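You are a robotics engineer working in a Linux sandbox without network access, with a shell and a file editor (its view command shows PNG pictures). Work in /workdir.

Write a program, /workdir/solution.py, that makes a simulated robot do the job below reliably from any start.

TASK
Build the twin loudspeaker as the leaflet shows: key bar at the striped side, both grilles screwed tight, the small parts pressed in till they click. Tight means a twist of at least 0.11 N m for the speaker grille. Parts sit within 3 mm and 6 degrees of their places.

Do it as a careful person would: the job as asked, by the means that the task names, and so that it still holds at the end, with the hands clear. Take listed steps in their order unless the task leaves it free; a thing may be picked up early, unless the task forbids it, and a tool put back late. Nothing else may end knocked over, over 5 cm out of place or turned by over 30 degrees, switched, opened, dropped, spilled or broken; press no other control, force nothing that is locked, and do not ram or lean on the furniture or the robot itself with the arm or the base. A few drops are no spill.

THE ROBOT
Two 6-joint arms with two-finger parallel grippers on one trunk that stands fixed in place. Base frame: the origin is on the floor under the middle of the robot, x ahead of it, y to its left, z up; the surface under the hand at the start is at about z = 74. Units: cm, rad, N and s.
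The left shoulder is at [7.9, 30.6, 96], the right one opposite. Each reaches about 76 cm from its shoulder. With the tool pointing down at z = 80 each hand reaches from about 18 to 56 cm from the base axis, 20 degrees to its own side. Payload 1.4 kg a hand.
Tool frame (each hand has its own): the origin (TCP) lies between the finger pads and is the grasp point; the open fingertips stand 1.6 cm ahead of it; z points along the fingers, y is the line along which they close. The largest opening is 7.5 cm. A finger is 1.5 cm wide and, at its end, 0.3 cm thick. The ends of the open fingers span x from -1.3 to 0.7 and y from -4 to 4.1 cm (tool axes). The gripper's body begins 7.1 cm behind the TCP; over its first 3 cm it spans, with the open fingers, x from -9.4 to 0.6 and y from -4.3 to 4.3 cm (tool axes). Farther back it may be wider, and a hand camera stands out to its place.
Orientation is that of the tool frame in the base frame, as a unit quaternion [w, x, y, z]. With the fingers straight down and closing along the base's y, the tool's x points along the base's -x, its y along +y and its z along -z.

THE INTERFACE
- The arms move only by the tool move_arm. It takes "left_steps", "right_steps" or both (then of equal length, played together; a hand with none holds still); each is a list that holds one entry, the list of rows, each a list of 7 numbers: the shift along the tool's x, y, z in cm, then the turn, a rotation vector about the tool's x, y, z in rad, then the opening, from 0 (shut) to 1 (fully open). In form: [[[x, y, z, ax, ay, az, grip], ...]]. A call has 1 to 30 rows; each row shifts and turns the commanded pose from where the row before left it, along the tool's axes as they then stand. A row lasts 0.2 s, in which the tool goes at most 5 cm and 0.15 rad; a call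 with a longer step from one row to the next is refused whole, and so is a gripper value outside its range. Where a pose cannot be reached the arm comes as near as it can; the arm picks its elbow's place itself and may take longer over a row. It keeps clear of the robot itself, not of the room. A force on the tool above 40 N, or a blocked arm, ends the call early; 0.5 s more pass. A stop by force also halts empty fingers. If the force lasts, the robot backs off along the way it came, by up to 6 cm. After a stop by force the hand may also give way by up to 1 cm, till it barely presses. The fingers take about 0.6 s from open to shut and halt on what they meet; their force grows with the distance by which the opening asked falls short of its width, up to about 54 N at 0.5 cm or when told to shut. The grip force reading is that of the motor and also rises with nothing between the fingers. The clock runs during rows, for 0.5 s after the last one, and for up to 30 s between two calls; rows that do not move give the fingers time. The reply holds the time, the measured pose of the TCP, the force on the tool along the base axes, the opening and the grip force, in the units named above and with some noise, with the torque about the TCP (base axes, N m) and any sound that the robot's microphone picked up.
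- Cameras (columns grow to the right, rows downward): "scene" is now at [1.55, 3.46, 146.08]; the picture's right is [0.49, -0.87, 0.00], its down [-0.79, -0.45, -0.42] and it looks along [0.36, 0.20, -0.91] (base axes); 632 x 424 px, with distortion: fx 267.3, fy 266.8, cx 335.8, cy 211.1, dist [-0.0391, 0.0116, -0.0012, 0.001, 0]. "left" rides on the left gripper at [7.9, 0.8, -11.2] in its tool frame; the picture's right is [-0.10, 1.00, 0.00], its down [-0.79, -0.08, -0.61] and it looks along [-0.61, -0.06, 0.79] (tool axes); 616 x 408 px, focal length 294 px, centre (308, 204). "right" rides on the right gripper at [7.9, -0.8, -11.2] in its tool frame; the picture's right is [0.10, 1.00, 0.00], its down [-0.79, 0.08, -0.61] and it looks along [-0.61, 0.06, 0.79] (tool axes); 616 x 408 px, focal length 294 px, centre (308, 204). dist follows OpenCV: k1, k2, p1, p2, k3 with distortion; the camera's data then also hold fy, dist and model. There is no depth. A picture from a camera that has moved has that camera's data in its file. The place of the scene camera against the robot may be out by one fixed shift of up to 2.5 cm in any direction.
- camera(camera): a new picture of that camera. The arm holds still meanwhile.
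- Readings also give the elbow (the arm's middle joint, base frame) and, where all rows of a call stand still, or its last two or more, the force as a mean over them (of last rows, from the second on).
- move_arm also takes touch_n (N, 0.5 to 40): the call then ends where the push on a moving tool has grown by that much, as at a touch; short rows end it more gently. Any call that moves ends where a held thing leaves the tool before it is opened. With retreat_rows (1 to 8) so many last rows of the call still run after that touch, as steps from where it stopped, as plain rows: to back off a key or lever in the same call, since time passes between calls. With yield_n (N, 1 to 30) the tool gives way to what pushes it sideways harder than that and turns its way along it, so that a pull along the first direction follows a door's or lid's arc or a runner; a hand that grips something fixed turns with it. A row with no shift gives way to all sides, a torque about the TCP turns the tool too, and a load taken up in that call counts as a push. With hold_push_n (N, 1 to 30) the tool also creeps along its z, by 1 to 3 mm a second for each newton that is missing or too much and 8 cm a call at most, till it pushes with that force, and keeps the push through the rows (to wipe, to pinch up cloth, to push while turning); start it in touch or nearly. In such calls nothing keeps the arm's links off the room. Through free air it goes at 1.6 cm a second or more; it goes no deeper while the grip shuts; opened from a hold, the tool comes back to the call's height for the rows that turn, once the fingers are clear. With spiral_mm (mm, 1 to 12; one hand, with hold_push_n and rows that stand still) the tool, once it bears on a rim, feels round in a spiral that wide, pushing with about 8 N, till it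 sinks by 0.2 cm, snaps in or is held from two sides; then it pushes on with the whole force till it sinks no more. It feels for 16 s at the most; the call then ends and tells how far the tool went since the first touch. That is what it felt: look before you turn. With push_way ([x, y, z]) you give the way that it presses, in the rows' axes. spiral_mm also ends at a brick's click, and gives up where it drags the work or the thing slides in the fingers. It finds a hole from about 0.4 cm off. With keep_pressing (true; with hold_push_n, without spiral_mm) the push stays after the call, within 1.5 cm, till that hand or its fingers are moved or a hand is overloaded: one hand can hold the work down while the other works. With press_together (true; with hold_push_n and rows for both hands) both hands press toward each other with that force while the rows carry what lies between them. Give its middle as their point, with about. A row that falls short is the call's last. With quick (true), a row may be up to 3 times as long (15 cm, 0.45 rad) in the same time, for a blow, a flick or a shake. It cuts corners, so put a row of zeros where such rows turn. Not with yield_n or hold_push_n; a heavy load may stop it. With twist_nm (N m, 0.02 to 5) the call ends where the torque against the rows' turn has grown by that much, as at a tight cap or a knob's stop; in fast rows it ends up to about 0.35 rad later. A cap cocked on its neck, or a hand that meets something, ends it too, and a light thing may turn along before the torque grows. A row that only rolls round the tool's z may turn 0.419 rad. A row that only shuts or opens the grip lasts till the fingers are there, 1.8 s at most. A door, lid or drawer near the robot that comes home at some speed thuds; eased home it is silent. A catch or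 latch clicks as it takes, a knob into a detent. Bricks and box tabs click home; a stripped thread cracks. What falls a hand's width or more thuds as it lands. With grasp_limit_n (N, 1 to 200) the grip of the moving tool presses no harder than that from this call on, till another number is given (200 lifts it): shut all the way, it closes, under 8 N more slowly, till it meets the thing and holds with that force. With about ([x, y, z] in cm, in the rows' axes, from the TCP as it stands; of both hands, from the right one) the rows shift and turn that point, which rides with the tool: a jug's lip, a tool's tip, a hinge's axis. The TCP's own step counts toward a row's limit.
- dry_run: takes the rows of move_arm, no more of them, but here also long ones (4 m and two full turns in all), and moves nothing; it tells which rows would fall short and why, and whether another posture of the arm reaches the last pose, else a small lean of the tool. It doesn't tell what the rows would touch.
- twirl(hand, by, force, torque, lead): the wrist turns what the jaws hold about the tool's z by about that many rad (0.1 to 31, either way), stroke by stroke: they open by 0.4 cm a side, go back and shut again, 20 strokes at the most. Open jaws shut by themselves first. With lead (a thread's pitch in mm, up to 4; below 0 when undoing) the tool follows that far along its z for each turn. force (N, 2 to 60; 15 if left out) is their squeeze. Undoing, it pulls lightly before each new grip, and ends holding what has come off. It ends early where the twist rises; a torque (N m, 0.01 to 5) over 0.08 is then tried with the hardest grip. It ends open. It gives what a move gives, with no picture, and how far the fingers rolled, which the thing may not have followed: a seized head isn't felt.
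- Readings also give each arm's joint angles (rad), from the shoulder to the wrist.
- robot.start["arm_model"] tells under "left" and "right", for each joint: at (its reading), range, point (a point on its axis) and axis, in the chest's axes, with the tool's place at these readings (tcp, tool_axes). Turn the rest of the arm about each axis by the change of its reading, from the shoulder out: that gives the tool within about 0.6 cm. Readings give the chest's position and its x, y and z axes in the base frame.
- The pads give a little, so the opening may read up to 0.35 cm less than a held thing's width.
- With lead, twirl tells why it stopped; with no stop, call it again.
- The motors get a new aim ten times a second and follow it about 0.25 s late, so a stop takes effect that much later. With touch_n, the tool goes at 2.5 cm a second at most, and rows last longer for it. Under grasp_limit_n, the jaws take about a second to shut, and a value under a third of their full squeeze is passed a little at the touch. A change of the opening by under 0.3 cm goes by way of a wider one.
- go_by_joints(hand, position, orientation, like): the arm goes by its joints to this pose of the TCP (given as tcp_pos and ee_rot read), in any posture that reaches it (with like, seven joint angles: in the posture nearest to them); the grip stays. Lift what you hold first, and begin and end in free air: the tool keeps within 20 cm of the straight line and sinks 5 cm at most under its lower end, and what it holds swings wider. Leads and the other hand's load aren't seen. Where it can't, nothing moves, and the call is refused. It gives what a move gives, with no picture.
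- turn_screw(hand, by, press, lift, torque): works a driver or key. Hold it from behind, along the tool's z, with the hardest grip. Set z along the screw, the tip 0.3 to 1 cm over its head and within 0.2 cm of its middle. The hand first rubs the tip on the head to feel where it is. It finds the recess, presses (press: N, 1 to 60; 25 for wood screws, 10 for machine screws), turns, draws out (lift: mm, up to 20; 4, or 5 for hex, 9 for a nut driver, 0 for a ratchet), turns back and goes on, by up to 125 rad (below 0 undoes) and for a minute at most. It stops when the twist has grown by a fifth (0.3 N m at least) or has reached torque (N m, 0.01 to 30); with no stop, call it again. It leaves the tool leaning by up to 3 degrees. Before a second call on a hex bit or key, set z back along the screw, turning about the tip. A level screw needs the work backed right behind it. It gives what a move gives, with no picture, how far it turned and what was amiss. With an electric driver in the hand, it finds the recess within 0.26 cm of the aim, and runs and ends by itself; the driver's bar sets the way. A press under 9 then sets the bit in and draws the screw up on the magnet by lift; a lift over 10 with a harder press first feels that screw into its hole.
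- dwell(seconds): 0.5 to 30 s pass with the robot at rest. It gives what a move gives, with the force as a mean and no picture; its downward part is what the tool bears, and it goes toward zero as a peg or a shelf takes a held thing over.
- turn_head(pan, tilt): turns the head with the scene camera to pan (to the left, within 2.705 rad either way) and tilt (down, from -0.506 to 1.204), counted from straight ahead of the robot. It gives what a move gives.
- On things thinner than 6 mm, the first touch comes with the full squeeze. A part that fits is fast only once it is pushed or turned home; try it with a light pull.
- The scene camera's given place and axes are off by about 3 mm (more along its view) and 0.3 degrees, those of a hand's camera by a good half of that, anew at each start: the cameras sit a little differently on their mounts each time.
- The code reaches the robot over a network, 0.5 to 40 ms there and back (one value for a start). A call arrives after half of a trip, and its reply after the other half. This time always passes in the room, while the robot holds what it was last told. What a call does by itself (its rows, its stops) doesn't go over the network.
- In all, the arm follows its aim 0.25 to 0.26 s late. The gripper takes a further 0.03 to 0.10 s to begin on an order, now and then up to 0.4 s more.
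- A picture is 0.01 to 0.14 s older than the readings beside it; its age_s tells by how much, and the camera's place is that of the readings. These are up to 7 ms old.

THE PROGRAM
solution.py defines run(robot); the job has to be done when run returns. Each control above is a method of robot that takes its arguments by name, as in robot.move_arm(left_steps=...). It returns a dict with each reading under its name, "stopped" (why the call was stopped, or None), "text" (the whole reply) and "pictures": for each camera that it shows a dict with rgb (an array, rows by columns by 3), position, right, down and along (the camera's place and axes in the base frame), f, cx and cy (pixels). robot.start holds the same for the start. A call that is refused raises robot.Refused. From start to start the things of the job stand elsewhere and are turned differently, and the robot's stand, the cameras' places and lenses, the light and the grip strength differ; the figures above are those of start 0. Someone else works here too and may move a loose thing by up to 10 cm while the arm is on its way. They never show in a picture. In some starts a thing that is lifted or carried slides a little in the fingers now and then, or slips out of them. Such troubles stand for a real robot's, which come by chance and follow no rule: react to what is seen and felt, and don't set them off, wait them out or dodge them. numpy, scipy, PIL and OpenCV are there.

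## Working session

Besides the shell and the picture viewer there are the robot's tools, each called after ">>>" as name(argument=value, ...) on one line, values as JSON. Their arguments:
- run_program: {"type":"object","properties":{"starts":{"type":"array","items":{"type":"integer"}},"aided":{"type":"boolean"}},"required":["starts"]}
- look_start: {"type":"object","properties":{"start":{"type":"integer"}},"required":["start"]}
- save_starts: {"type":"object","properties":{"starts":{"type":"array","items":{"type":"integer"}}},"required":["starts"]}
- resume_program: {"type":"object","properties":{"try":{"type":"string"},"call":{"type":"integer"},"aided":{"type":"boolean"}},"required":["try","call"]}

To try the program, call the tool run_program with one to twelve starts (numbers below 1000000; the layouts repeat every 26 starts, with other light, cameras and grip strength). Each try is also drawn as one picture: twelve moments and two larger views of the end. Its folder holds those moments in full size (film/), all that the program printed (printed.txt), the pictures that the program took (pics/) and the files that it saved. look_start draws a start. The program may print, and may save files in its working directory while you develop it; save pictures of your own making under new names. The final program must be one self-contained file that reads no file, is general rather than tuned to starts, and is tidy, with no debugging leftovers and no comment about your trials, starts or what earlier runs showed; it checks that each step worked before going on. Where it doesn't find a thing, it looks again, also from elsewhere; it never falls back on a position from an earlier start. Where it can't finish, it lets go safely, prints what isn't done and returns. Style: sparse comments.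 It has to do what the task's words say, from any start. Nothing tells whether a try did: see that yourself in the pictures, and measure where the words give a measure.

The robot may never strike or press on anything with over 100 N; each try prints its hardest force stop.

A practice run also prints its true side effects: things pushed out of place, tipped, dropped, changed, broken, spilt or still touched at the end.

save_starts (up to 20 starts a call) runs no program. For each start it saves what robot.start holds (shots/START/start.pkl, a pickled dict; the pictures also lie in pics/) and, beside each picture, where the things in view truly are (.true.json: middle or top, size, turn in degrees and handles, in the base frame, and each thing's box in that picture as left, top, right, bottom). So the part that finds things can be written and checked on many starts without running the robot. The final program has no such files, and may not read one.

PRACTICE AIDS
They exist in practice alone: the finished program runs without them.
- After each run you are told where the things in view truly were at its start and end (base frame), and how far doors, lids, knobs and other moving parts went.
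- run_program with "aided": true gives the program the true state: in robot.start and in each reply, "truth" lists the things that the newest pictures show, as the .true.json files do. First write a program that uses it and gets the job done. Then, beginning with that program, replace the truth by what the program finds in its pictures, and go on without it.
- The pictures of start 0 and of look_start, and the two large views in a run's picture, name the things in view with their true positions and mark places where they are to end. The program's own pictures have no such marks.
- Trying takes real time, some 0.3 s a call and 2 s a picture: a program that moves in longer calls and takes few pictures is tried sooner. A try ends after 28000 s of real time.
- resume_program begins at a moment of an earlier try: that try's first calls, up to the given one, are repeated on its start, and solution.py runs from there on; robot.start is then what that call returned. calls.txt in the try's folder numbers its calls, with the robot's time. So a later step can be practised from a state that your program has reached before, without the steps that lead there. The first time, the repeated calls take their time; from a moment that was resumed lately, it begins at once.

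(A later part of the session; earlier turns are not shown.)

View /workdir/v/a.png

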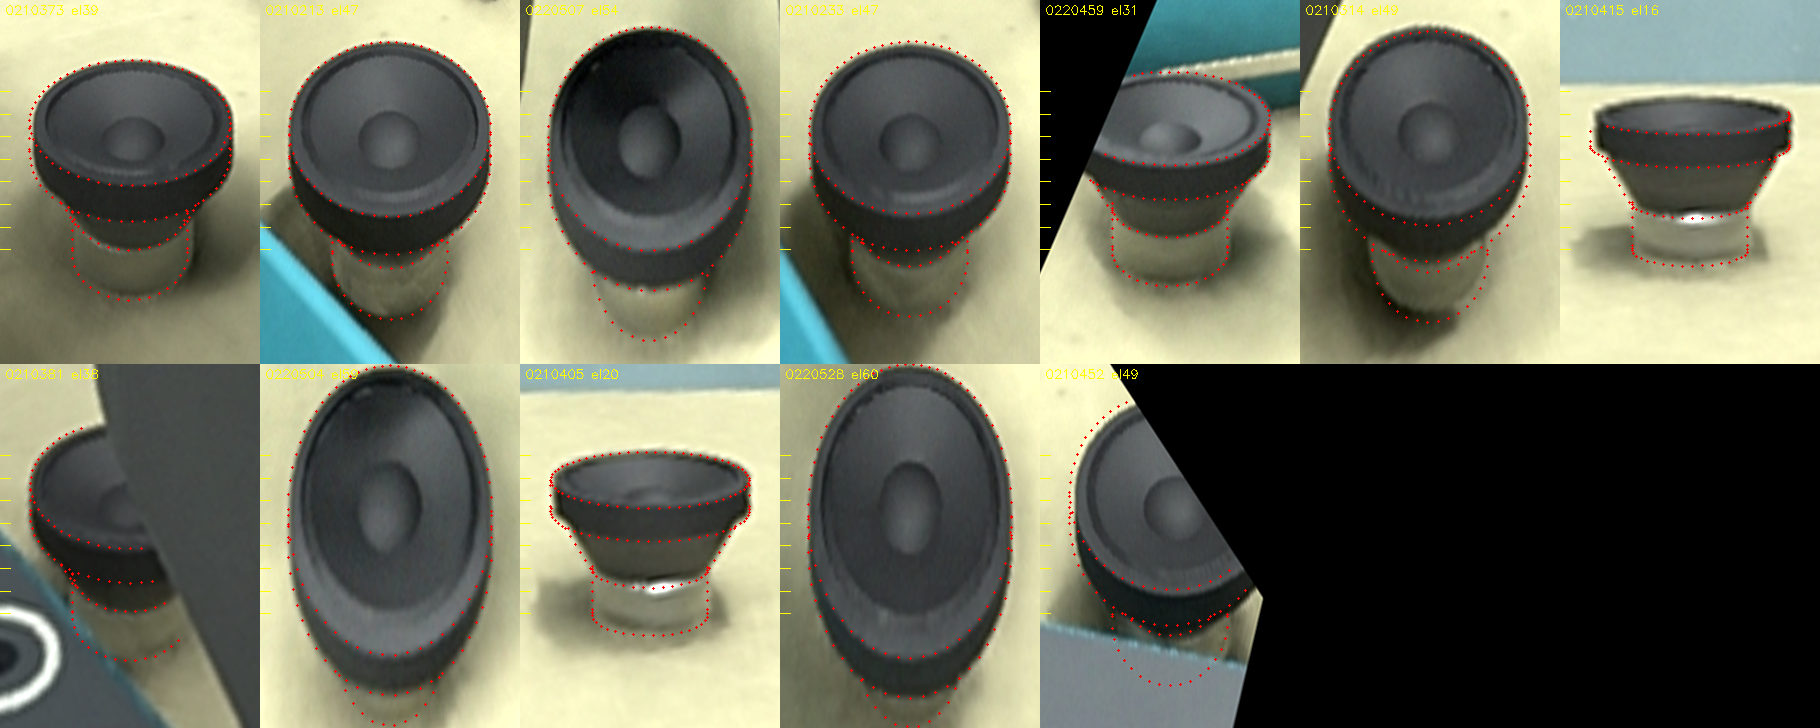

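```bash
cd /workdir; wc -l src/*; cat mk.sh; cat src/a_geom.py src/b_track.py
```

```text
   151 src/a_geom.py
   339 src/b_track.py
    60 src/c_hand.py
   189 src/d_parts.py
    71 src/e_belief.py
   273 src/f_arm.py
    96 src/g_things.py
   173 src/h_find.py
   155 src/i_sight.py
   272 src/j_motion.py
   249 src/k_plan.py
   253 src/l_handle.py
    55 src/m_job.py
  2336 total
#!/bin/bash
# concatenate src (+ an optional dev file that overrides run) into solution.py
cat src/*.py "$@" > solution.py; python -m py_compile solution.py
import numpy as np
import cv2
from scipy import ndimage
from scipy.optimize import least_squares, linear_sum_assignment
from scipy.spatial.transform import Rotation

PI = np.pi
SIDES = {"left": -1, "right": 1}
DOWN = np.diag([-1.0, 1.0, -1.0])
UP = np.array([0.0, 0.0, 1.0])
TABLE = 74.0


# ---------------------------------------------------------------- geometry

def rx(a):
    c, s = np.cos(a), np.sin(a)
    return np.array([[1, 0, 0], [0, c, -s], [0, s, c]])


def ry(a):
    c, s = np.cos(a), np.sin(a)
    return np.array([[c, 0, s], [0, 1, 0], [-s, 0, c]])


def rz(a):
    c, s = np.cos(a), np.sin(a)
    return np.array([[c, -s, 0], [s, c, 0], [0, 0, 1]])


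def rotm(v):
    return cv2.Rodrigues(np.asarray(v, float))[0]


def rotv(R):
    return Rotation.from_matrix(R).as_rotvec()


def wrap(a, period=2 * PI):
    return (a + period / 2) % period - period / 2


def norm(v, axis=-1):
    return np.linalg.norm(v, axis=axis)


def unit(v):
    v = np.asarray(v, float)
    return v / np.maximum(norm(v), 1e-9)[..., None]


def skew(v):
    return np.array([[0, -v[2], v[1]], [v[2], 0, -v[0]], [-v[1], v[0], 0]])


class Pose:
    def __init__(self, p=(0, 0, 0), R=None):
        self.p = np.array(p, float)
        self.R = np.eye(3) if R is None else np.array(R, float)

    def __matmul__(self, o):
        return Pose(self.p + self.R @ o.p, self.R @ o.R)

    def __call__(self, pts):
        return np.asarray(pts, float) @ self.R.T + self.p

    @property
    def inv(self):
        return Pose(-self.R.T @ self.p, self.R.T)

    @property
    def yaw(self):
        return np.arctan2(self.R[1, 0] - self.R[0, 1], self.R[0, 0] + self.R[1, 1])

    @property
    def tilt(self):
        return np.arccos(np.clip(self.R[2, 2], -1, 1))

    def shifted(self, d):
        return Pose(self.p + d, self.R)

    def nudged(self, x):
        """Shift by x[:3] and turn by x[3:] about its own origin, both in the parent's axes."""
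        return Pose(self.p + x[:3], rotm(x[3:]) @ self.R)

    def minus(self, o):
        return np.r_[self.p - o.p, rotv(self.R @ o.R.T)]


def flat(x, y, yaw=0.0, z=TABLE):
    return Pose([x, y, z], rz(yaw))


# ---------------------------------------------------------------- kinematics

Q_LO = np.array([-2.583, -1.536, 0.035, -1.536, 0.035, -2.059])
Q_HI = np.array([3.019, 2.059, 3.054, 1.536, 3.107, 2.059])
WRIST_TCP = np.array([4.4, 0.0, 16.63])
UPPER, FORE, BEND = 26.4, np.hypot(6, 24.5), np.arctan2(6, 24.5)


def shoulder(side):
    return np.array([6.0, -30.0 * SIDES[side], 96.0])


def chain(side, q):
    """Joint points, joint axes and the tool's pose."""
    s = SIDES[side]
    A = rz(s * q[0])
    p1 = shoulder(side)
    p2 = p1 + 2 * A[:, 0]
    p3 = p2 + UPPER * (A @ ry(q[1]))[:, 2]
    p4 = p3 + A @ ry(q[1] + q[2]) @ [-6, 0, 24.5]
    B = A @ ry(q[1] + q[2] + q[3])
    w = p4 + 7.4 * B[:, 2]
    R = B @ rx(s * (q[4] - PI / 2)) @ rz(s * q[5])
    axes = [s * UP, A[:, 1], A[:, 1], A[:, 1], s * B[:, 0], s * R[:, 2]]
    return np.array([p1, p2, p3, p4, w, w]), np.array(axes), Pose(w + R @ WRIST_TCP, R)


def fk(side, q):
    return chain(side, q)[2]


def jacobian(side, q):
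    pts, axes, tool = chain(side, q)
    return np.vstack([np.cross(axes, tool.p - pts).T, axes.T])


def ik(side, pose):
    s = SIDES[side]
    w = pose.p - pose.R @ WRIST_TCP - shoulder(side)
    a = np.arctan2(w[1], w[0])
    M = rz(-a) @ pose.R
    pitch = np.arctan2(M[0, 2], M[2, 2]) % (2 * PI)
    r, z = np.hypot(w[0], w[1]) - 2 - 7.4 * np.sin(pitch), w[2] - 7.4 * np.cos(pitch)
    c = (r * r + z * z - UPPER ** 2 - FORE ** 2) / (2 * UPPER * FORE)
    if abs(c) > 1:
        return None
    e = np.arccos(c)
    q2 = np.arctan2(r, z) - np.arctan2(FORE * np.sin(e), UPPER + FORE * c)
    return np.array([s * a, q2, e + BEND, pitch - q2 - e - BEND,
                     PI / 2 + s * np.arcsin(np.clip(-M[1, 2], -1, 1)), s * np.arctan2(M[1, 0], M[1, 1])])


def cam_mount(side):
    s = SIDES[side]
    along = unit([-0.609, 0.06 * s, 0.791])
    right = np.array([0.0975 * s, 0.995, 0.0])
    right = unit(right - along * (along @ right))
    return Pose([7.92, -0.75 * s, -11.22], np.c_[right, np.cross(along, right), along])


# ---------------------------------------------------------------- shapes and edge tracking

ANY, LIGHT, DARK, TEAL, RED, BLUE, GREEN, YELLOW, GREY, ORANGE = range(10)
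CUES = unit([(0, 0, 0), (1, 1, 1), (-1, -1, -1), (-1, 0.35, 0.65), (1, -0.6, -0.4), (-0.7, -0.3, 1),
             (-0.8, 1, -0.2), (0.6, 0.4, -1), (1, -0.5, -0.5), (0.7, -0.1, -0.7)])


def circle(x, y, r, z, n=16):
    a = np.arange(n) * 2 * PI / n
    return np.c_[x + r * np.cos(a), y + r * np.sin(a), np.full(n, z)]


class Shape:
    """Solids that hide things and sampled edges, in a part's own frame.

    Seen from above, an edge has the part's material on its left. Its cues tell how that side differs
    from the other: one for when both faces at the edge show, one for when it is an outline."""

    def __init__(self, gap=0.25):
        self.gap = gap
        self.boxes, self.drums, self.cones, self.lumps = [], [], [], []
        self.E = np.zeros((0, 11))
        self.pen(1).paint(None)

    def paint(self, colour):
        self.colour = colour
        return self

    def lump(self, P):
        if self.colour:
            self.lumps.append((np.array(P, float), self.colour))
        return self

    def pen(self, weight, crease=ANY, outline=None, under=False, rounded=0.0):
        self.ink = [weight, crease, crease if outline is None else outline, -1 if under else 1, rounded]
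        return self

    def add(self, P, T):
        self.E = np.r_[self.E, np.c_[P, T, np.tile(self.ink, (len(P), 1))]]
        return self

    def line(self, a, b, trim=0.06):
        a, b = np.array(a, float), np.array(b, float)
        d, t = norm(b - a) - 2 * trim, unit(b - a)
        n = max(1, int(round(d / self.gap)))
        return self.add(a + t * (trim + (np.arange(n)[:, None] + 0.5) * d / n), np.tile(t, (n, 1)))

    def rect(self, x, y, hx, hy, z, trim=0.06, hole=False):
        xy = [(x - hx, y - hy), (x + hx, y - hy), (x + hx, y + hy), (x - hx, y + hy)][::-1 if hole else 1]
        for a, b in zip(xy, xy[1:] + xy[:1]):
            self.line([*a, z], [*b, z], trim)
        return self

    def uprights(self, x, y, hx, hy, z0, z1):
        for a, b in ((1, 1), (1, -1), (-1, 1), (-1, -1)):
            self.line([x + a * hx, y + b * hy, z0], [x + a * hx, y + b * hy, z1])
        return self

    def ring(self, x, y, r, z, hole=False):
        n = max(12, int(round(2 * PI * r / self.gap)))
        a = (np.arange(n) + 0.5) * 2 * PI / n
        return self.add(np.c_[x + r * np.cos(a), y + r * np.sin(a), np.full(n, z)],
                        np.c_[-np.sin(a), np.cos(a), np.zeros(n)] * (-1 if hole else 1))

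    def flank(self, x, y, r0, z0, r1, z1):
        self.cones.append((x, y, r0, z0, r1, z1, self.ink))
        return self

    def box(self, x, y, hx, hy, z0, z1, holes=()):
        self.boxes.append((np.array([x - hx, y - hy, z0]), np.array([x + hx, y + hy, z1]), holes))
        return self.lump([(x + a, y + b, z) for a in (-hx, hx) for b in (-hy, hy) for z in (z0, z1)])

    def drum(self, x, y, r, z0, z1, bore=0.0):
        self.drums.append((x, y, r, z0, z1, bore))
        return self.lump(np.r_[circle(x, y, r, z0), circle(x, y, r, z1)])

    def turned(self, r, z0, z1, side, top=LIGHT, rounded=0.0):
        """A cylinder about the z axis with its edges."""
        self.drum(0, 0, r - 0.1 * rounded, z0, z1 - 0.3 * rounded)
        self.pen(1, top, top if side == ANY else side, rounded=rounded).ring(0, 0, r, z1)
        weight = 0.5 if side == ANY else 1
        return self.pen(weight, ANY, side, True).ring(0, 0, r, z0).pen(weight, side).flank(0, 0, r, z0, r, z1 - rounded)

    def block(self, hx, hy, z0, z1, side, rounded=0.0):
        cut, trim = 0.3 * rounded, rounded + 0.06
        self.box(0, 0, hx - cut, hy - cut, z0 + cut, z1 - cut)
        self.pen(1, LIGHT, LIGHT if side == ANY else side, rounded=rounded).rect(0, 0, hx, hy, z1, trim)
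        return self.pen(0.5 if side == ANY else 1, ANY, side, True, rounded).rect(0, 0, hx, hy, z0, trim)

    def distance(self, P):
        """How far each point is from the nearest solid; below zero inside it."""
        out = np.full(len(P), np.inf)
        for lo, hi, _ in self.boxes:
            d = np.maximum(lo - P, P - hi)
            out = np.minimum(out, norm(np.maximum(d, 0)) + np.minimum(d.max(1), 0))
        for x, y, r, z0, z1, bore in self.drums:
            s = np.hypot(P[:, 0] - x, P[:, 1] - y)
            a, b = np.maximum(s - r, bore - s if bore else -r), np.maximum(z0 - P[:, 2], P[:, 2] - z1)
            out = np.minimum(out, np.hypot(np.maximum(a, 0), np.maximum(b, 0)) + np.minimum(np.maximum(a, b), 0))
        return out

    def edges(self, eye):
        """Points, tangents, weights and cues of all samples, with the outlines of round bodies seen from eye."""
        rows = [self.E]
        for x, y, r0, z0, r1, z1, ink in self.cones:
            d = np.hypot(eye[0] - x, eye[1] - y)
            c = (r0 * (z1 - z0) + (r1 - r0) * (eye[2] - z0)) / max(d * (z1 - z0), 1e-6)
            if abs(c) < 0.95:
                n = max(2, int(round(np.hypot(z1 - z0, r1 - r0) / self.gap)))
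                u = ((np.arange(n) + 0.5) / n)[:, None]
                for s in (1, -1):
                    a = np.arctan2(eye[1] - y, eye[0] - x) + s * np.arccos(c)
                    lo = np.array([x + r0 * np.cos(a), y + r0 * np.sin(a), z0])
                    hi = np.array([x + r1 * np.cos(a), y + r1 * np.sin(a), z1])
                    rows.append(np.c_[lo + u * (hi - lo), np.tile([*(s * unit(hi - lo)), *ink], (n, 1))])
        E = np.concatenate(rows)
        P, T = E[:, :3], E[:, 3:6]
        above = np.where((eye[2] > P[:, 2]) | (T[:, 2] != 0), 1, -1)
        out = np.cross(T, UP)
        crease = ((out * (eye - P)).sum(1) > 0.3) & (above == E[:, 9])
        corner, graze = out + E[:, 9:10] * UP, unit(np.cross(T, eye - P))
        bulge = np.where(crease[:, None], corner * 0.707, graze * np.sign((graze * corner).sum(1))[:, None])
        return (P + E[:, 10:] * (bulge - corner), T * above[:, None], E[:, 6] * np.where(crease & (E[:, 10] > 0.06), 0.3, 1),
                np.where(crease, E[:, 7], E[:, 8]).astype(int))

    def hides(self, P, eye, grow=-0.012):
        """Which of the points P lie behind a solid, seen from eye."""
        D = eye - P
        D = np.where(np.abs(D) < 1e-9, 1e-9, D)
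        out = np.zeros(len(P), bool)

        def inside(t, x, y, r):
            return np.hypot(P[:, 0] + t * D[:, 0] - x, P[:, 1] + t * D[:, 1] - y) < r

        for lo, hi, holes in self.boxes:
            a, b = (lo - grow - P) / D, (hi + grow - P) / D
            t0, t1 = np.maximum(np.minimum(a, b).max(1), 0), np.minimum(np.maximum(a, b).min(1), 1)
            hit = t0 < t1
            for x, y, r in holes:
                hit &= ~(inside(t0, x, y, r - grow) & inside(t1, x, y, r - grow))
            out |= hit
        dd = D[:, 0] ** 2 + D[:, 1] ** 2
        for x, y, r, z0, z1, bore in self.drums:
            ox, oy = P[:, 0] - x, P[:, 1] - y
            mid = -(ox * D[:, 0] + oy * D[:, 1]) / dd
            half = np.sqrt(np.maximum(mid ** 2 - (ox ** 2 + oy ** 2 - (r + grow) ** 2) / dd, 0))
            a, b = (z0 - grow - P[:, 2]) / D[:, 2], (z1 + grow - P[:, 2]) / D[:, 2]
            t0 = np.maximum(np.maximum(mid - half, np.minimum(a, b)), 0)
            t1 = np.minimum(np.minimum(mid + half, np.maximum(a, b)), 1)
            hit = t0 < t1
            if bore:
                hit &= ~(inside(t0, x, y, bore - grow) & inside(t1, x, y, bore - grow))
            out |= hit
        return out


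class View:
    """A picture, its lens, and the camera's pose as far as it is known."""

    def __init__(self, pic):
        self.rgb = np.ascontiguousarray(pic["rgb"])
        self.h, self.w = self.rgb.shape[:2]
        self.f = np.array([pic["f"], pic.get("fy", pic["f"])], float)
        self.c = np.array([pic["cx"], pic["cy"]], float) - 0.5
        self.dist = np.array(pic["dist"], float) if "dist" in pic else None
        U, _, V = np.linalg.svd(np.c_[pic["right"], pic["down"], pic["along"]])
        self.told = Pose(pic["position"], U @ V)
        self.cam = self.told
        self.blind = np.zeros((self.h, self.w), bool)
        self.soft = cv2.GaussianBlur(self.rgb.astype(np.float32), (0, 0), 0.6)
        self.tone = 110 * np.log(1 + self.soft / 40)
        self.slope = self.owner = self.errors = self.colours = None

    def lens(self, Q):
        x = Q[..., :2] / np.maximum(Q[..., 2:], 0.5)
        if self.dist is not None:
            k1, k2, p1, p2, k3 = self.dist
            r = np.minimum((x ** 2).sum(-1), 3.0)
            a, b = x[..., 0], x[..., 1]
            g = 1 + r * (k1 + r * (k2 + r * k3))
            x = np.stack([a * g + 2 * p1 * a * b + p2 * (r + 2 * a * a),
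                          b * g + p1 * (r + 2 * b * b) + 2 * p2 * a * b], -1)
        return x * self.f + self.c

    def project(self, P):
        return self.lens(self.cam.inv(P))

    def ray(self, uv):
        x = (np.asarray(uv, float) - self.c) / self.f
        one = np.ones(x.shape[:-1] + (1,))
        y = x
        for _ in range(0 if self.dist is None else 6):
            y = y + x - (self.lens(np.concatenate([y, one], -1)) - self.c) / self.f
        return np.concatenate([y, one], -1) @ self.cam.R.T

    def at_height(self, uv, z):
        d = self.ray(uv)
        return self.cam.p + d * ((z - self.cam.p[2]) / np.minimum(d[..., 2:], -1e-3))

    def clear(self, uv, border=3):
        u, v = uv[..., 0], uv[..., 1]
        ok = (u > border) & (u < self.w - 1 - border) & (v > border) & (v < self.h - 1 - border)
        return ok & ~self.blind[np.clip(np.rint(v), 0, self.h - 1).astype(int),
                                np.clip(np.rint(u), 0, self.w - 1).astype(int)]

    def sample(self, uv, img=None):
        uv = np.asarray(uv, np.float32)
        flat_uv = uv.reshape(-1, 2)
        pad = np.zeros((-len(flat_uv) % 512, 2), np.float32)
        grid = np.r_[flat_uv, pad].reshape(-1, 512, 2)
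        img = self.tone if img is None else img
        out = cv2.remap(img, grid, None, cv2.INTER_LINEAR, borderMode=cv2.BORDER_REPLICATE)
        return out.reshape(-1, *img.shape[2:])[:len(flat_uv)].reshape(*uv.shape[:-1], *img.shape[2:])

    def outline(self, shape, pose, others=()):
        """The visible edge samples of a shape: points, pixels, inward pixel normals, weights and cues."""
        eye = pose.inv(self.cam.p)
        P, T, W, C = shape.edges(eye)
        Q = self.cam.inv(pose(P))
        uv = self.lens(Q)
        k = np.flatnonzero(self.clear(uv) & (Q[:, 2] > 3))
        k = k[~shape.hides(P[k], eye)]
        for other, at, grow in others:
            k = k[~other.hides(at.inv(pose(P[k])), at.inv(self.cam.p), grow)]
        t = (self.project(pose(P[k] + 0.01 * T[k])) - uv[k]) * 100 * shape.gap
        return P[k], uv[k], unit(t)[:, ::-1] * [1, -1], W[k] * np.minimum(norm(t) / 3, 1), C[k]

    def snap(self, uv, n, cue, reach):
        """Offset to the likeliest edge near each sample, and its strength."""
        s = np.arange(-reach - 1, reach + 1.25, 0.5)
        t = n[:, ::-1] * [1, -1]
        pts = uv[:, None, None] + s[None, :, None, None] * n[:, None, None] \
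            + np.array([-1.0, 0, 1.0])[None, None, :, None] * t[:, None, None]
        prof = self.sample(pts, self.soft).mean(2)
        step = (prof[:, 2:] - prof[:, :-2]) / np.sqrt(3)
        gain = 110 / (40 + prof[:, 1:-1])

        def strength(step):
            return np.where(cue[:, None] == ANY, norm(step), (step * CUES[cue][:, None]).sum(2))

        g = strength(step * gain)
        ok = self.clear(pts[:, 1:-1, 1], 1)
        mid = g[:, 1:-1]
        peak = (mid >= g[:, :-2]) & (mid > g[:, 2:]) & (mid > 0) & ok[:, :-2] & ok[:, 2:]
        score = peak * mid / (np.abs(mid) + 8) * np.exp(-0.7 * (s[2:-2] / reach) ** 2)
        i, j = np.arange(len(uv)), score.argmax(1) + 1
        found, g = score.max(1) > 0, strength(step * gain[i, j][:, None])
        j = np.clip(j - 1 + np.argmax([g[i, j - 1], g[i, j], g[i, j + 1]], 0), 1, g.shape[1] - 2)
        a, b, c = g[i, j - 1], g[i, j], g[i, j + 1]
        return found * (s[j + 1] + np.clip(0.25 * (a - c) / np.minimum(a - 2 * b + c, -1e-6), -0.5, 0.5)), b * found

    def shift_scores(self, uv, n, w, cue, reach):
        """How well the samples lie on edges, for every picture shift up to reach."""
        r = int(min(reach, 79))
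        if self.slope is None:
            self.slope = [np.pad(cv2.Sobel(self.tone, cv2.CV_32F, i, 1 - i, scale=0.125 / 3 ** 0.5)
                                 * ~self.blind[..., None], ((80, 80), (80, 80), (0, 0))) for i in (1, 0)]
        px = np.rint(uv).astype(int) + 80
        lo, hi = px.min(0) - r, px.max(0) + r + 1
        gx, gy = (g[lo[1]:hi[1], lo[0]:hi[0]] for g in self.slope)
        way = np.rint(np.arctan2(n[:, 1], n[:, 0]) / (PI / 8)).astype(int) % np.where(cue == ANY, 8, 16)
        total = np.zeros((2 * r + 1, 2 * r + 1), np.float32)
        for c in set(cue):
            ax, ay = (gx, gy) if c == ANY else (g @ CUES[c].astype(np.float32) for g in (gx, gy))
            for k in set(way[cue == c]):
                co, si = float(np.cos(k * PI / 8)), float(np.sin(k * PI / 8))
                across, along = ax * co + ay * si, ay * co - ax * si
                g = (across ** 2 - along ** 2).sum(2) if c == ANY else across * np.abs(across) - along ** 2
                g = np.maximum(g, 0)
                g = cv2.GaussianBlur(g / (g + 6), (0, 0), 0.8)
                pick = (cue == c) & (way == k)
                for (u, v), wk in zip(px[pick] - lo, w[pick]):
                    total += wk * g[v - r:v + r + 1, u - r:u + r + 1]
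        return total / max(w.sum(), 1e-6)


class Fit:
    def __init__(self, pose, info, match, count):
        self.pose, self.info, self.match, self.count = pose, info, match, count

    def __repr__(self):
        return "match %.2f of %d" % (self.match, self.count)


def prior_info(sigma):
    return np.diag(1 / np.asarray(sigma, float) ** 2)


def track(view, shape, start, info, others=(), reaches=(5, 3, 2, 1.5, 1.5), mean=None):
    """Refine a shape's pose in a view; info is the prior's information about mean."""
    pose, mean = start, mean or start
    H, match, total = np.zeros((6, 6)), 0.0, 0.0
    for reach in reaches:
        P, uv, n, w, cue = view.outline(shape, pose, others)
        if len(P) < 6:
            return Fit(pose, np.zeros((6, 6)), 0.0, 0)
        d, g = view.snap(uv, n, cue, reach)
        goal = ((uv + d[:, None] * n) * n).sum(1)
        sure = g * g / (g * g + 25)
        X = pose(P)
        dn = np.stack([((view.project(X + e * 0.01) - uv) * n).sum(1) * 100 for e in np.eye(3)], 1)
        J = np.c_[dn, np.cross(X - pose.p, dn)]
        scale = min(1.0, 60 / w.sum()) / 0.5 ** 2
        for width in (reach, 0.7 * reach, 0.5 * reach):
            r = goal - (view.project(pose(P)) * n).sum(1)
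            k = scale * w * sure / (1 + (r / max(width, 0.6)) ** 2) ** 2
            H = J.T @ (J * k[:, None])
            pose = pose.nudged(np.linalg.solve(H + info, J.T @ (k * r) + info @ mean.minus(pose)))
        r = goal - (view.project(pose(P)) * n).sum(1)
        total = w.sum()
        match = (w * g * g / (g * g + 4) * np.exp(-(r / 0.9) ** 2)).sum() / total
    return Fit(pose, H, match, total)


def seek(view, shape, start, info, reach, others=(), turns=(0.0,), reaches=(5, 4, 3, 2, 1.5, 1.5), tries=3):
    """Like track, after a coarse search over picture shifts and turns about the vertical."""
    found = []
    for a in turns:
        pose = start.nudged([0, 0, 0, 0, 0, a])
        P, uv, n, w, cue = view.outline(shape, pose, others)
        if len(P) < 6:
            continue
        k = slice(None, None, max(1, len(P) // 300))
        score = view.shift_scores(uv[k], n[k], w[k], cue[k], reach)
        peaks = np.argwhere(score == ndimage.maximum_filter(score, 5))
        for v, u in peaks[np.argsort(-score[tuple(peaks.T)])[:tries]]:
            found.append((score[v, u], pose, pose(P).mean(0), np.array([u, v]) - len(score) // 2))
    best = Fit(start, np.zeros((6, 6)), 0.0, 0)
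    for _, pose, mid, shift in sorted(found, key=lambda f: -f[0])[:tries]:
        at = view.project(mid)
        G = np.stack([(view.project(mid + e * 0.01) - at) * 100 for e in np.eye(3)], 1)
        J = np.c_[G, -G @ skew(mid - pose.p)]
        pose = pose.nudged(np.linalg.solve(J.T @ J + info, J.T @ shift))
        fit = track(view, shape, pose, info, others, reaches, start)
        if fit.match > best.match:
            best = fit
    return best
```

```bash
cd /workdir; cat src/c_hand.py src/d_parts.py src/e_belief.py
```

```text
# ---------------------------------------------------------------- the hand

OPEN = 7.5
TIP = 1.58


def finger_shape(width):
    """The outlines of both fingers as their own camera sees them."""
    S = Shape(0.14).pen(1, DARK)
    outer = [(0.593, 0.31, 1.4), (0.593, 0.782, -1.2), (0.593, 2.041, -4.2)]
    inner = [(-4.483, 0.189, -3), (-2.554, 0.088, -0.6), (-1.704, 0.046, 0.4), (-0.777, 0.013, 1.2)]
    for s in (1, -1):
        for line in (outer, inner, [(0.593, 0.24, 1.503), (0.593, 0.02, 1.503)]):
            P = ((np.array(line) + [0, width / 2, 0]) * [1, s, 1])[::-s]
            for a, b in zip(P, P[1:]):
                S.line(a, b, 0.01)
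    return S


def gripper_mask(view, mount, width):
    """The pixels of a hand camera that its own gripper covers."""
    mask = np.zeros((view.h, view.w), np.uint8)
    mask[284:] = 1
    tip = [(0.6, 0, 1.5), (0.6, 0.28, 1.5), (-0.4, 0, 1.55), (-0.4, 0.28, 1.55)]
    mid = [(0.6, 0.1, -1.2), (0.6, 0.78, -1.2), (-1.68, 0.05, 0.4), (-3.05, 0.12, -1.2)]
    root = [(0.6, 2.3, -4.8), (0.6, 2.65, -5.5), (0.6, 2.65, -7), (0.6, 0.3, -5.5), (-6.6, 0.3, -5.5)]
    for s in (1, -1):
        for part in (tip + mid, mid + root):
            pts = (np.array(part) + [0, width / 2, 0]) * [1, s, 1]
            cv2.fillConvexPoly(mask, cv2.convexHull(np.rint(view.lens(mount.inv(pts))).astype(np.int32)), 1)
    return cv2.dilate(mask, np.ones((3, 3), np.uint8)) > 0


def finger_surface():
    pts = []
    for z in (TIP, 1.25, 0.85, 0.4, -0.1, -0.7, -1.4, -2.1, -2.9, -3.8, -4.8, -6):
        back = np.interp(z, [-7, -5.5, 0.4, 1.2, TIP], [-7.2, -6.6, -1.7, -0.8, -0.45])
        thick = np.interp(z, [-5.5, -1.2, TIP], [2.6, 0.78, 0.28])
        xs = np.linspace(back, 0.6, int(min(2.5 + (0.6 - back) / 0.8, 6)))
        pts += [(x, thick, z) for x in xs] + [(x, 0, z) for x in (back, 0.6)]
    return np.array(pts)


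FINGER = finger_surface()


def finger_points(width):
    one = FINGER + [0, width / 2, 0]
    return np.r_[one, one * [1, -1, 1]]


def body_points(side):
    """Points of the gripper's body, wrist and camera, and how much room each needs around it."""
    body = [(x, y, -7.1) for x in (-9.4, -7, -4.5, -2, 0.7) for y in (-5.5, -3.3, -1.1, 1.1, 3.3, 5.5)]
    body += [(x, y, -10.2) for x in (-9.4, 0.7) for y in (-5.5, 0, 5.5)]
    wrist = [(-4.4, 0, z) for z in (-14, -18, -22, -26)]
    lens = cam_mount(side)([(x, y, z) for x in (-1.2, 1.2) for y in (-1.2, 1.2) for z in (-2.4, 0)])
    return np.r_[body, wrist, lens, [(2, 0, -13), (5, 0, -12.6)]], np.r_[[0.5] * 36, [5] * 4, [0.1] * 8, 1.2, 1.2]


# ---------------------------------------------------------------- the parts
# Each frame has its origin under the part's middle. The case's striped side faces -y.

POSTS = [(a * 9.9, b * 4.4) for a in (-1, 1) for b in (1, -1)]
COLLARS = [(-6.4, 1.2), (6.4, 1.2)]
KEYS = {"red": -5.0, "white": -2.2, "yellow": 0.6, "knob": 4.6}
SOCKET = (-2.2, 0.5)
DECK = 4.4


def case_shape():
    S = Shape().paint("teal").box(0, 0, 11.1, 5.6, 0, 0.4)
    for s in (1, -1):
        S.box(0, s * 5.69, 11.3, 0.11, 0, 5).box(s * 11.19, 0, 0.11, 5.8, 0, 5)
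    S.pen(1, LIGHT, TEAL).rect(0, 0, 11.28, 5.78, 5, 0.4)
    S.pen(0.7, LIGHT).rect(0, 0, 11.055, 5.555, 5, 0.3, hole=True)
    S.paint(None)
    for x, y in POSTS:
        S.box(x, y, 0.795, 0.795, 0.4, 4.41).pen(1, LIGHT).rect(x, y, 0.795, 0.795, 4.41, 0.25)
        S.pen(1.5, LIGHT).rect(x, y, 0.29, 0.29, 4.41, 0.05, hole=True)
    S.pen(0.7, LIGHT)
    for x, y, u, v, half in ((5, 3.8, 2.79, 1.47, 0.45), (-5, 3.8, 2.79, 1.47, 0.45), (-4.8, -1.4, 3.79, 2.13, 0.7)):
        for a in (1, -1):
            for b in (1, -1):
                for bar in ((x + a * u, y + b * (v - half + 0.09), 0.09, half),
                            (x + a * (u - half + 0.09), y + b * v, half, 0.09)):
                    S.box(*bar, 0.4, 1.31).rect(*bar, 1.31, 0.1)
    for a in (1, -1):
        S.ring(4.8 + a * 2.7, -1.4 + a * 1.7, 0.29, 0.85)
    return S


def baffle_shape(loose):
    S = Shape().paint("slate")
    holes = [(*c, 1.955) for c in COLLARS] + [(0, 3.3, 1.03), (0, -0.5, 1.03)] + [(*p, 0.32) for p in POSTS]
    S.box(0, 0, 10.94, 5.44, 0.02, 0.48, holes)
    if loose:
        S.pen(1, LIGHT, DARK).rect(0, 0, 10.94, 5.44, 0.48, 0.2).pen(1, DARK).rect(0, 0, 10.94, 5.44, 0.02, 0.2)
    for x, y, r in holes:
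        S.pen(1 if r > 1 else 2, LIGHT, DARK if loose else ANY).ring(x, y, r, 0.48, hole=True)
        if loose:
            S.pen(1, DARK).ring(x, y, r, 0.02, hole=True)
    S.pen(0.6, LIGHT)
    for x, y in COLLARS:
        S.drum(x, y, 2.495, 0.48, 0.92, 2.31).ring(x, y, 2.495, 0.92).ring(x, y, 2.31, 0.92, hole=True)
    S.box(0, -3.8, 6.6, 1.2, 0.48, 1.4).rect(0, -3.8, 6.6, 1.2, 1.4, 0.3)
    for name, x in KEYS.items():
        S.pen(2, LIGHT).ring(x, -3.8, 0.32, 1.4, hole=True)
        if name != "knob":
            S.pen(1.2, LIGHT).ring(x, -3.8, 0.72, 1.4, hole=True).ring(x, -3.8, 0.91, 1.4)
    return S


def pin_shape(paint, cue, r, z0, z1, bevel):
    """A round head on a stem with a ball end."""
    S = Shape(0.12).paint("dim").lump(np.r_[circle(0, 0, 0.25, 0), circle(0, 0, 0.25, z0)])
    S.paint("mirror" if paint == "silver" else paint).drum(0, 0, r - 0.015, z0, z1 - bevel)
    S.paint(paint).drum(0, 0, r - bevel, z1 - bevel, z1 - 0.5 * bevel)
    S.paint(None).drum(0, 0, 0.22, 0.2, z0).drum(0, 0, 0.14, 0.07, 0.2)
    if bevel > 0.1:
        S.pen(1, ANY, cue, rounded=1.55 * bevel).ring(0, 0, r, z1).pen(0.4).ring(0, 0, r - bevel, z1)
        S.pen(0.5, LIGHT, cue).ring(0, 0, r, z1 - bevel)
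    else:
        S.pen(1.5, ANY if paint == "silver" else LIGHT, cue).ring(0, 0, r - 0.3 * bevel, z1 - 0.3 * bevel)
    weight = 0.5 if paint == "silver" else 1
    S.pen(weight, ANY, cue, True, 0.03).ring(0, 0, r, z0).pen(weight, cue).flank(0, 0, r, z0, r, z1 - 0.13)
    return S.flank(0, 0, 0.25, 0.2, 0.25, z0).pen(2 * weight, ANY, cue, True, 0.24).ring(0, 0, 0.25, 0)


def tube_shape():
    S = Shape(0.16).paint("orange").drum(0, 0, 0.98, 0, 2.8).turned(1.35, 2.8, 3.4, ORANGE, rounded=0.12)
    S.pen(1, ORANGE).flank(0, 0, 0.98, 0.1, 0.98, 2.8).pen(1, ANY, ORANGE, True).ring(0, 0, 0.98, 0)
    return S.pen(1, LIGHT).ring(0, 0, 0.825, 3.4, hole=True)


def tweeter_shape():
    S = Shape(0.16).paint("steel").drum(0, 0, 0.98, 0, 1.11).turned(1.35, 1.11, 1.73, ANY, ANY, 0.13)
    S.pen(0.5).flank(0, 0, 0.98, 0.1, 0.98, 1.11).pen(0.5, under=True).ring(0, 0, 0.98, 0)
    S.paint("black").lump(np.r_[circle(0, 0, 0.78, 1.73), circle(0, 0, 0.45, 2.07), [(0, 0, 2.2)]])
    return S.paint(None).drum(0, 0, 0.6, 1.73, 1.98).pen(1.5, LIGHT).ring(0, 0, 0.79, 1.73, hole=True)


def driver_shape():
    S = Shape(0.22).paint("steel").drum(0, 0, 1.28, 0, 1.02).pen(0.5).flank(0, 0, 1.28, 0, 1.28, 1.02).ring(0, 0, 1.28, 0)
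    S.paint("black").lump(np.r_[circle(0, 0, 1.3, 1.02), circle(0, 0, 2.06, 2.31)]).turned(2.2, 2.31, 3, DARK)
    S.paint(None).drum(0, 0, 1.28, 1.02, 2.31).drum(0, 0, 1.65, 1.7, 2.31)
    return S.flank(0, 0, 1.3, 1.02, 2.06, 2.31).pen(1, ANY, DARK, True).ring(0, 0, 1.28, 1.02)


def grille_shape():
    return Shape().paint("cream").turned(2.95, 0, 1.0, ANY).drum(0, 0, 2.5, 1.0, 1.12)


def pad_shape():
    return Shape(0.2).paint("foam").block(2.5, 1.2, 0.05, 1.95, ANY, 0.05).pen(0.5).uprights(0, 0, 2.5, 1.2, 0.1, 1.9)


def battery_shape():
    S = Shape(0.22).paint("blue").block(3.5, 1.86, 0, 1.8, BLUE, 0.55)
    return S.paint("white").box(0, 0, 0.82, 1.22, 1.7, 1.8).pen(1, BLUE).rect(0, 0, 0.82, 1.22, 1.8, hole=True)


def radio_shape():
    S = Shape(0.12).paint("black").box(0, 0, 0.15, 0.6, 0, 0.6).paint("red").box(0, 0, 0.92, 1.3, 0.6, 0.7)
    S.pen(1, ANY, RED, True).rect(0, 0, 0.92, 1.3, 0.62).pen(1, ANY, RED).rect(0, 0, 0.92, 1.3, 0.7)
    S.box(0, 0, 0.8, 1.12, 0.7, 1.35).pen(1, LIGHT, RED).rect(0, 0, 0.8, 1.12, 1.35)
    return S.paint("steel").box(0, 0, 0.61, 0.82, 1.35, 1.38).pen(1.5, RED).rect(0, 0, 0.61, 0.82, 1.38, hole=True)


def amplifier_shape():
    S = Shape(0.18).paint("green").box(0, 0, 3.3, 2.3, 0, 0.16)
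    S.pen(1, LIGHT, GREEN).rect(0, 0, 3.3, 2.3, 0.16, 0.15).pen(1, ANY, GREEN, True).rect(0, 0, 3.3, 2.3, 0, 0.15)
    S.paint("steel").box(0.5, 0, 1.11, 1.11, 0.16, 1.35).pen(0.6, GREY).rect(0.5, 0, 1.11, 1.11, 0.16)
    S.pen(0.6, LIGHT).rect(0.5, 0, 1.11, 1.11, 1.35)
    S.paint("black").box(*SOCKET, 0.44, 0.95, 0.16, 0.83).pen(1, LIGHT, GREY).rect(*SOCKET, 0.44, 0.95, 0.83)
    S.pen(1, DARK).rect(*SOCKET, 0.44, 0.95, 0.16).pen(1, LIGHT).rect(*SOCKET, 0.17, 0.63, 0.83, 0.02, hole=True)
    for s in (1, -1):
        S.pen(1.5, GREEN).ring(s * 2.7, s * 1.7, 0.21, 0.16, hole=True)
    for y in (-0.55, -1.52):
        S.drum(2.65, y, 0.36, 0.16, 1.3).pen(0.4, GREY).ring(2.65, y, 0.36, 1.3).flank(2.65, y, 0.36, 0.16, 0.36, 1.3)
    return S


def rack_shape():
    return Shape(0.3).paint("navy").block(10.05, 4.38, 0, 1.17, BLUE)


def leaflet_shape():
    S = Shape().paint("white").lump([(x, y, z) for y in (-21, 21) for x, z in ((0, 0), (15, 24.5), (18, 0))]).paint(None)
    for u in np.arange(12) / 12:
        S.box(9 + 7 * u, 0, 9 - 7 * u, 20.7, 25 * u, 25 * u + 2.1)
    return S


class Kind:
    """period is the turn about z that leaves the part as it was, 0 for a round one.
    A grip is a point between the pads, the way they close (None for any), the width, and how far out on the fingers."""

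    def __init__(self, shape, count, period, grips=(), mass=0.01):
        self.shape, self.count, self.period, self.grips, self.mass = shape, count, period, grips, mass
        self.hull = np.concatenate([P for P, _ in shape.lumps])
        self.size = np.ptp(self.hull, axis=0).max()
        bulk = [np.ptp(P, axis=0).prod() for P, _ in shape.lumps]
        self.centre = np.average([P.mean(0) for P, _ in shape.lumps], 0, bulk)
        self.radius = norm(self.hull - self.centre).max()
        self.skin = np.r_[self.hull, shape.E[::4, :3]] if self.size > 4.5 else self.hull
        self.paints = {colour for _, colour in shape.lumps}
        self.rests = [np.eye(3)]
        for turn, span in ((rx, 181), (ry, 181 if period else 0)):
            ways = [turn(a) for a in np.radians(np.arange(-2, span + 4, 2))]
            high = [((self.centre - self.hull) @ R[2]).max() for R in ways]
            self.rests += [ways[i] for i in range(8, len(ways) - 1) if high[i - 1] > high[i] <= high[i + 1]]

    def resting(self, x, y, R, floor=TABLE):
        """The pose with the centre over x, y and the lowest point on the floor."""
        return Pose(np.r_[[x, y] - (R @ self.centre)[:2], floor - (self.hull @ R[2]).min() * (R[2, 2] < 0.9999)], R)


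def kinds():
    def round_kind(shape, count, z, width, out):
        return Kind(shape, count, 0, [((0, 0, z), None, width, out)])

    walls = [((x, s * 5.67, 4.0), PI / 2, 0.25, 0.6) for s in (1, -1) for x in (0, -2, 2, -4, 4, -6, 6)]
    walls += [((s * 11.17, y, 3.7), 0, 0.25, 0.6) for s in (1, -1) for y in (0, -1.5, 1.5)]
    out = {
        "case": Kind(case_shape(), 1, 2 * PI, walls, 0.27),
        "rack": Kind(rack_shape(), 1, PI),
        "leaflet": Kind(leaflet_shape(), 1, 2 * PI),
        "baffle": Kind(baffle_shape(True), 1, 2 * PI, [((x, -3.8, 1.05), PI / 2, 2.4, 1.15) for x in (0, -1.5, 1.5, -3, 3)], 0.12),
        "pad": Kind(pad_shape(), 2, PI, [((0, 0, 1.5), 0, 5.0, 1.0), ((0, 0, 1.3), PI / 2, 2.4, 0.8)]),
        "battery": Kind(battery_shape(), 1, PI, [((0, 0, 1.0), PI / 2, 3.7, 0.9)], 0.06),
        "amplifier": Kind(amplifier_shape(), 1, 2 * PI, [((0.5, 0, 0.9), PI / 2, 2.2, 1.1)], 0.02),
        "radio": Kind(radio_shape(), 1, PI, [((0, 0, 1.1), PI / 2, 2.24, 1.25), ((0, 0, 1.1), 0, 1.6, 1.25)]),
        "rivet": round_kind(pin_shape("cream", ANY, 0.695, 1.355, 1.98, 0.14), 4, 1.65, 1.4, 1.2),
        "driver": round_kind(driver_shape(), 2, 2.8, 4.4, 1.33),
        "grille": round_kind(grille_shape(), 2, 0.65, 5.9, 1.2),
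        "tube": round_kind(tube_shape(), 1, 3.1, 2.7, 1.2),
        "tweeter": round_kind(tweeter_shape(), 1, 1.42, 2.7, 1.2),
        "knob": round_kind(pin_shape("silver", ANY, 1.06, 0.82, 2.15, 0.07), 1, 1.6, 2.1, 1.05),
    }
    for name, cue in (("yellow", YELLOW), ("white", ANY), ("red", RED)):
        out[name] = round_kind(pin_shape(name, cue, 0.69, 0.82, 1.55, 0.06), 1, 1.22, 1.4, 1.2)
    return out


KINDS = kinds()
SEATED_BAFFLE = baffle_shape(False)


# ---------------------------------------------------------------- what is believed

class Belief:
    """One Kalman filter over the errors of the arms and cameras and the poses of all things."""

    def __init__(self):
        self.x, self.P, self.things, self.spare = np.zeros(0), np.zeros((0, 0)), [], []

    def block(self, sigma):
        n, m = len(self.x), len(sigma)
        if not self.spare:
            self.x, self.P = np.pad(self.x, (0, m)), np.pad(self.P, (0, m))
        at = self.spare.pop() if self.spare else slice(n, n + m)
        self.reset(at, sigma)
        return at

    def release(self, at):
        self.spare.append(at)

    def reset(self, at, sigma):
        self.P[at] = self.P[:, at] = 0
        self.loosen(at, sigma)

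    def loosen(self, at, sigma):
        self.P[at, at] += np.diag(np.square(sigma))

    def fade(self, at, keep, sigma):
        self.x[at] *= keep
        self.P[at] *= keep
        self.P[:, at] *= keep
        self.loosen(at, np.asarray(sigma) * np.sqrt(1 - keep ** 2))

    def rows(self, *parts):
        G = np.zeros((len(parts[0][1]), len(self.x)))
        for at, J in parts:
            G[:, at] += J
        return G

    def spread(self, G):
        return G @ self.P @ G.T

    def redefine(self, at, G):
        """From now on the states at stand for G x."""
        self.P[at] = G @ self.P
        self.P[:, at] = self.P @ G.T

    def know(self, G, change, sigma):
        """G x is found to be off by change, give or take sigma."""
        K = self.P @ G.T @ np.linalg.inv(self.spread(G) + np.diag(np.square(sigma)))
        self.update(K @ change, K @ G @ self.P)

    def learn(self, G, S, change, info):
        """G x had the covariance S, and a measurement with that information has moved it by change."""
        K = self.P @ G.T @ np.linalg.inv(S)
        self.update(K @ change, K @ (S - np.linalg.inv(np.linalg.inv(S) + info)) @ K.T)

    def update(self, step, gain):
        self.x += step
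        self.P -= (gain + gain.T) / 2
        for thing in self.things:
            thing.local = thing.local.nudged(self.x[thing.at])
            self.x[thing.at] = 0


def carried(point, to):
    """Maps a small shift and turn about point to the same motion about to."""
    T = np.eye(6)
    T[:3, 3:] = -skew(to - point)
    return T
```

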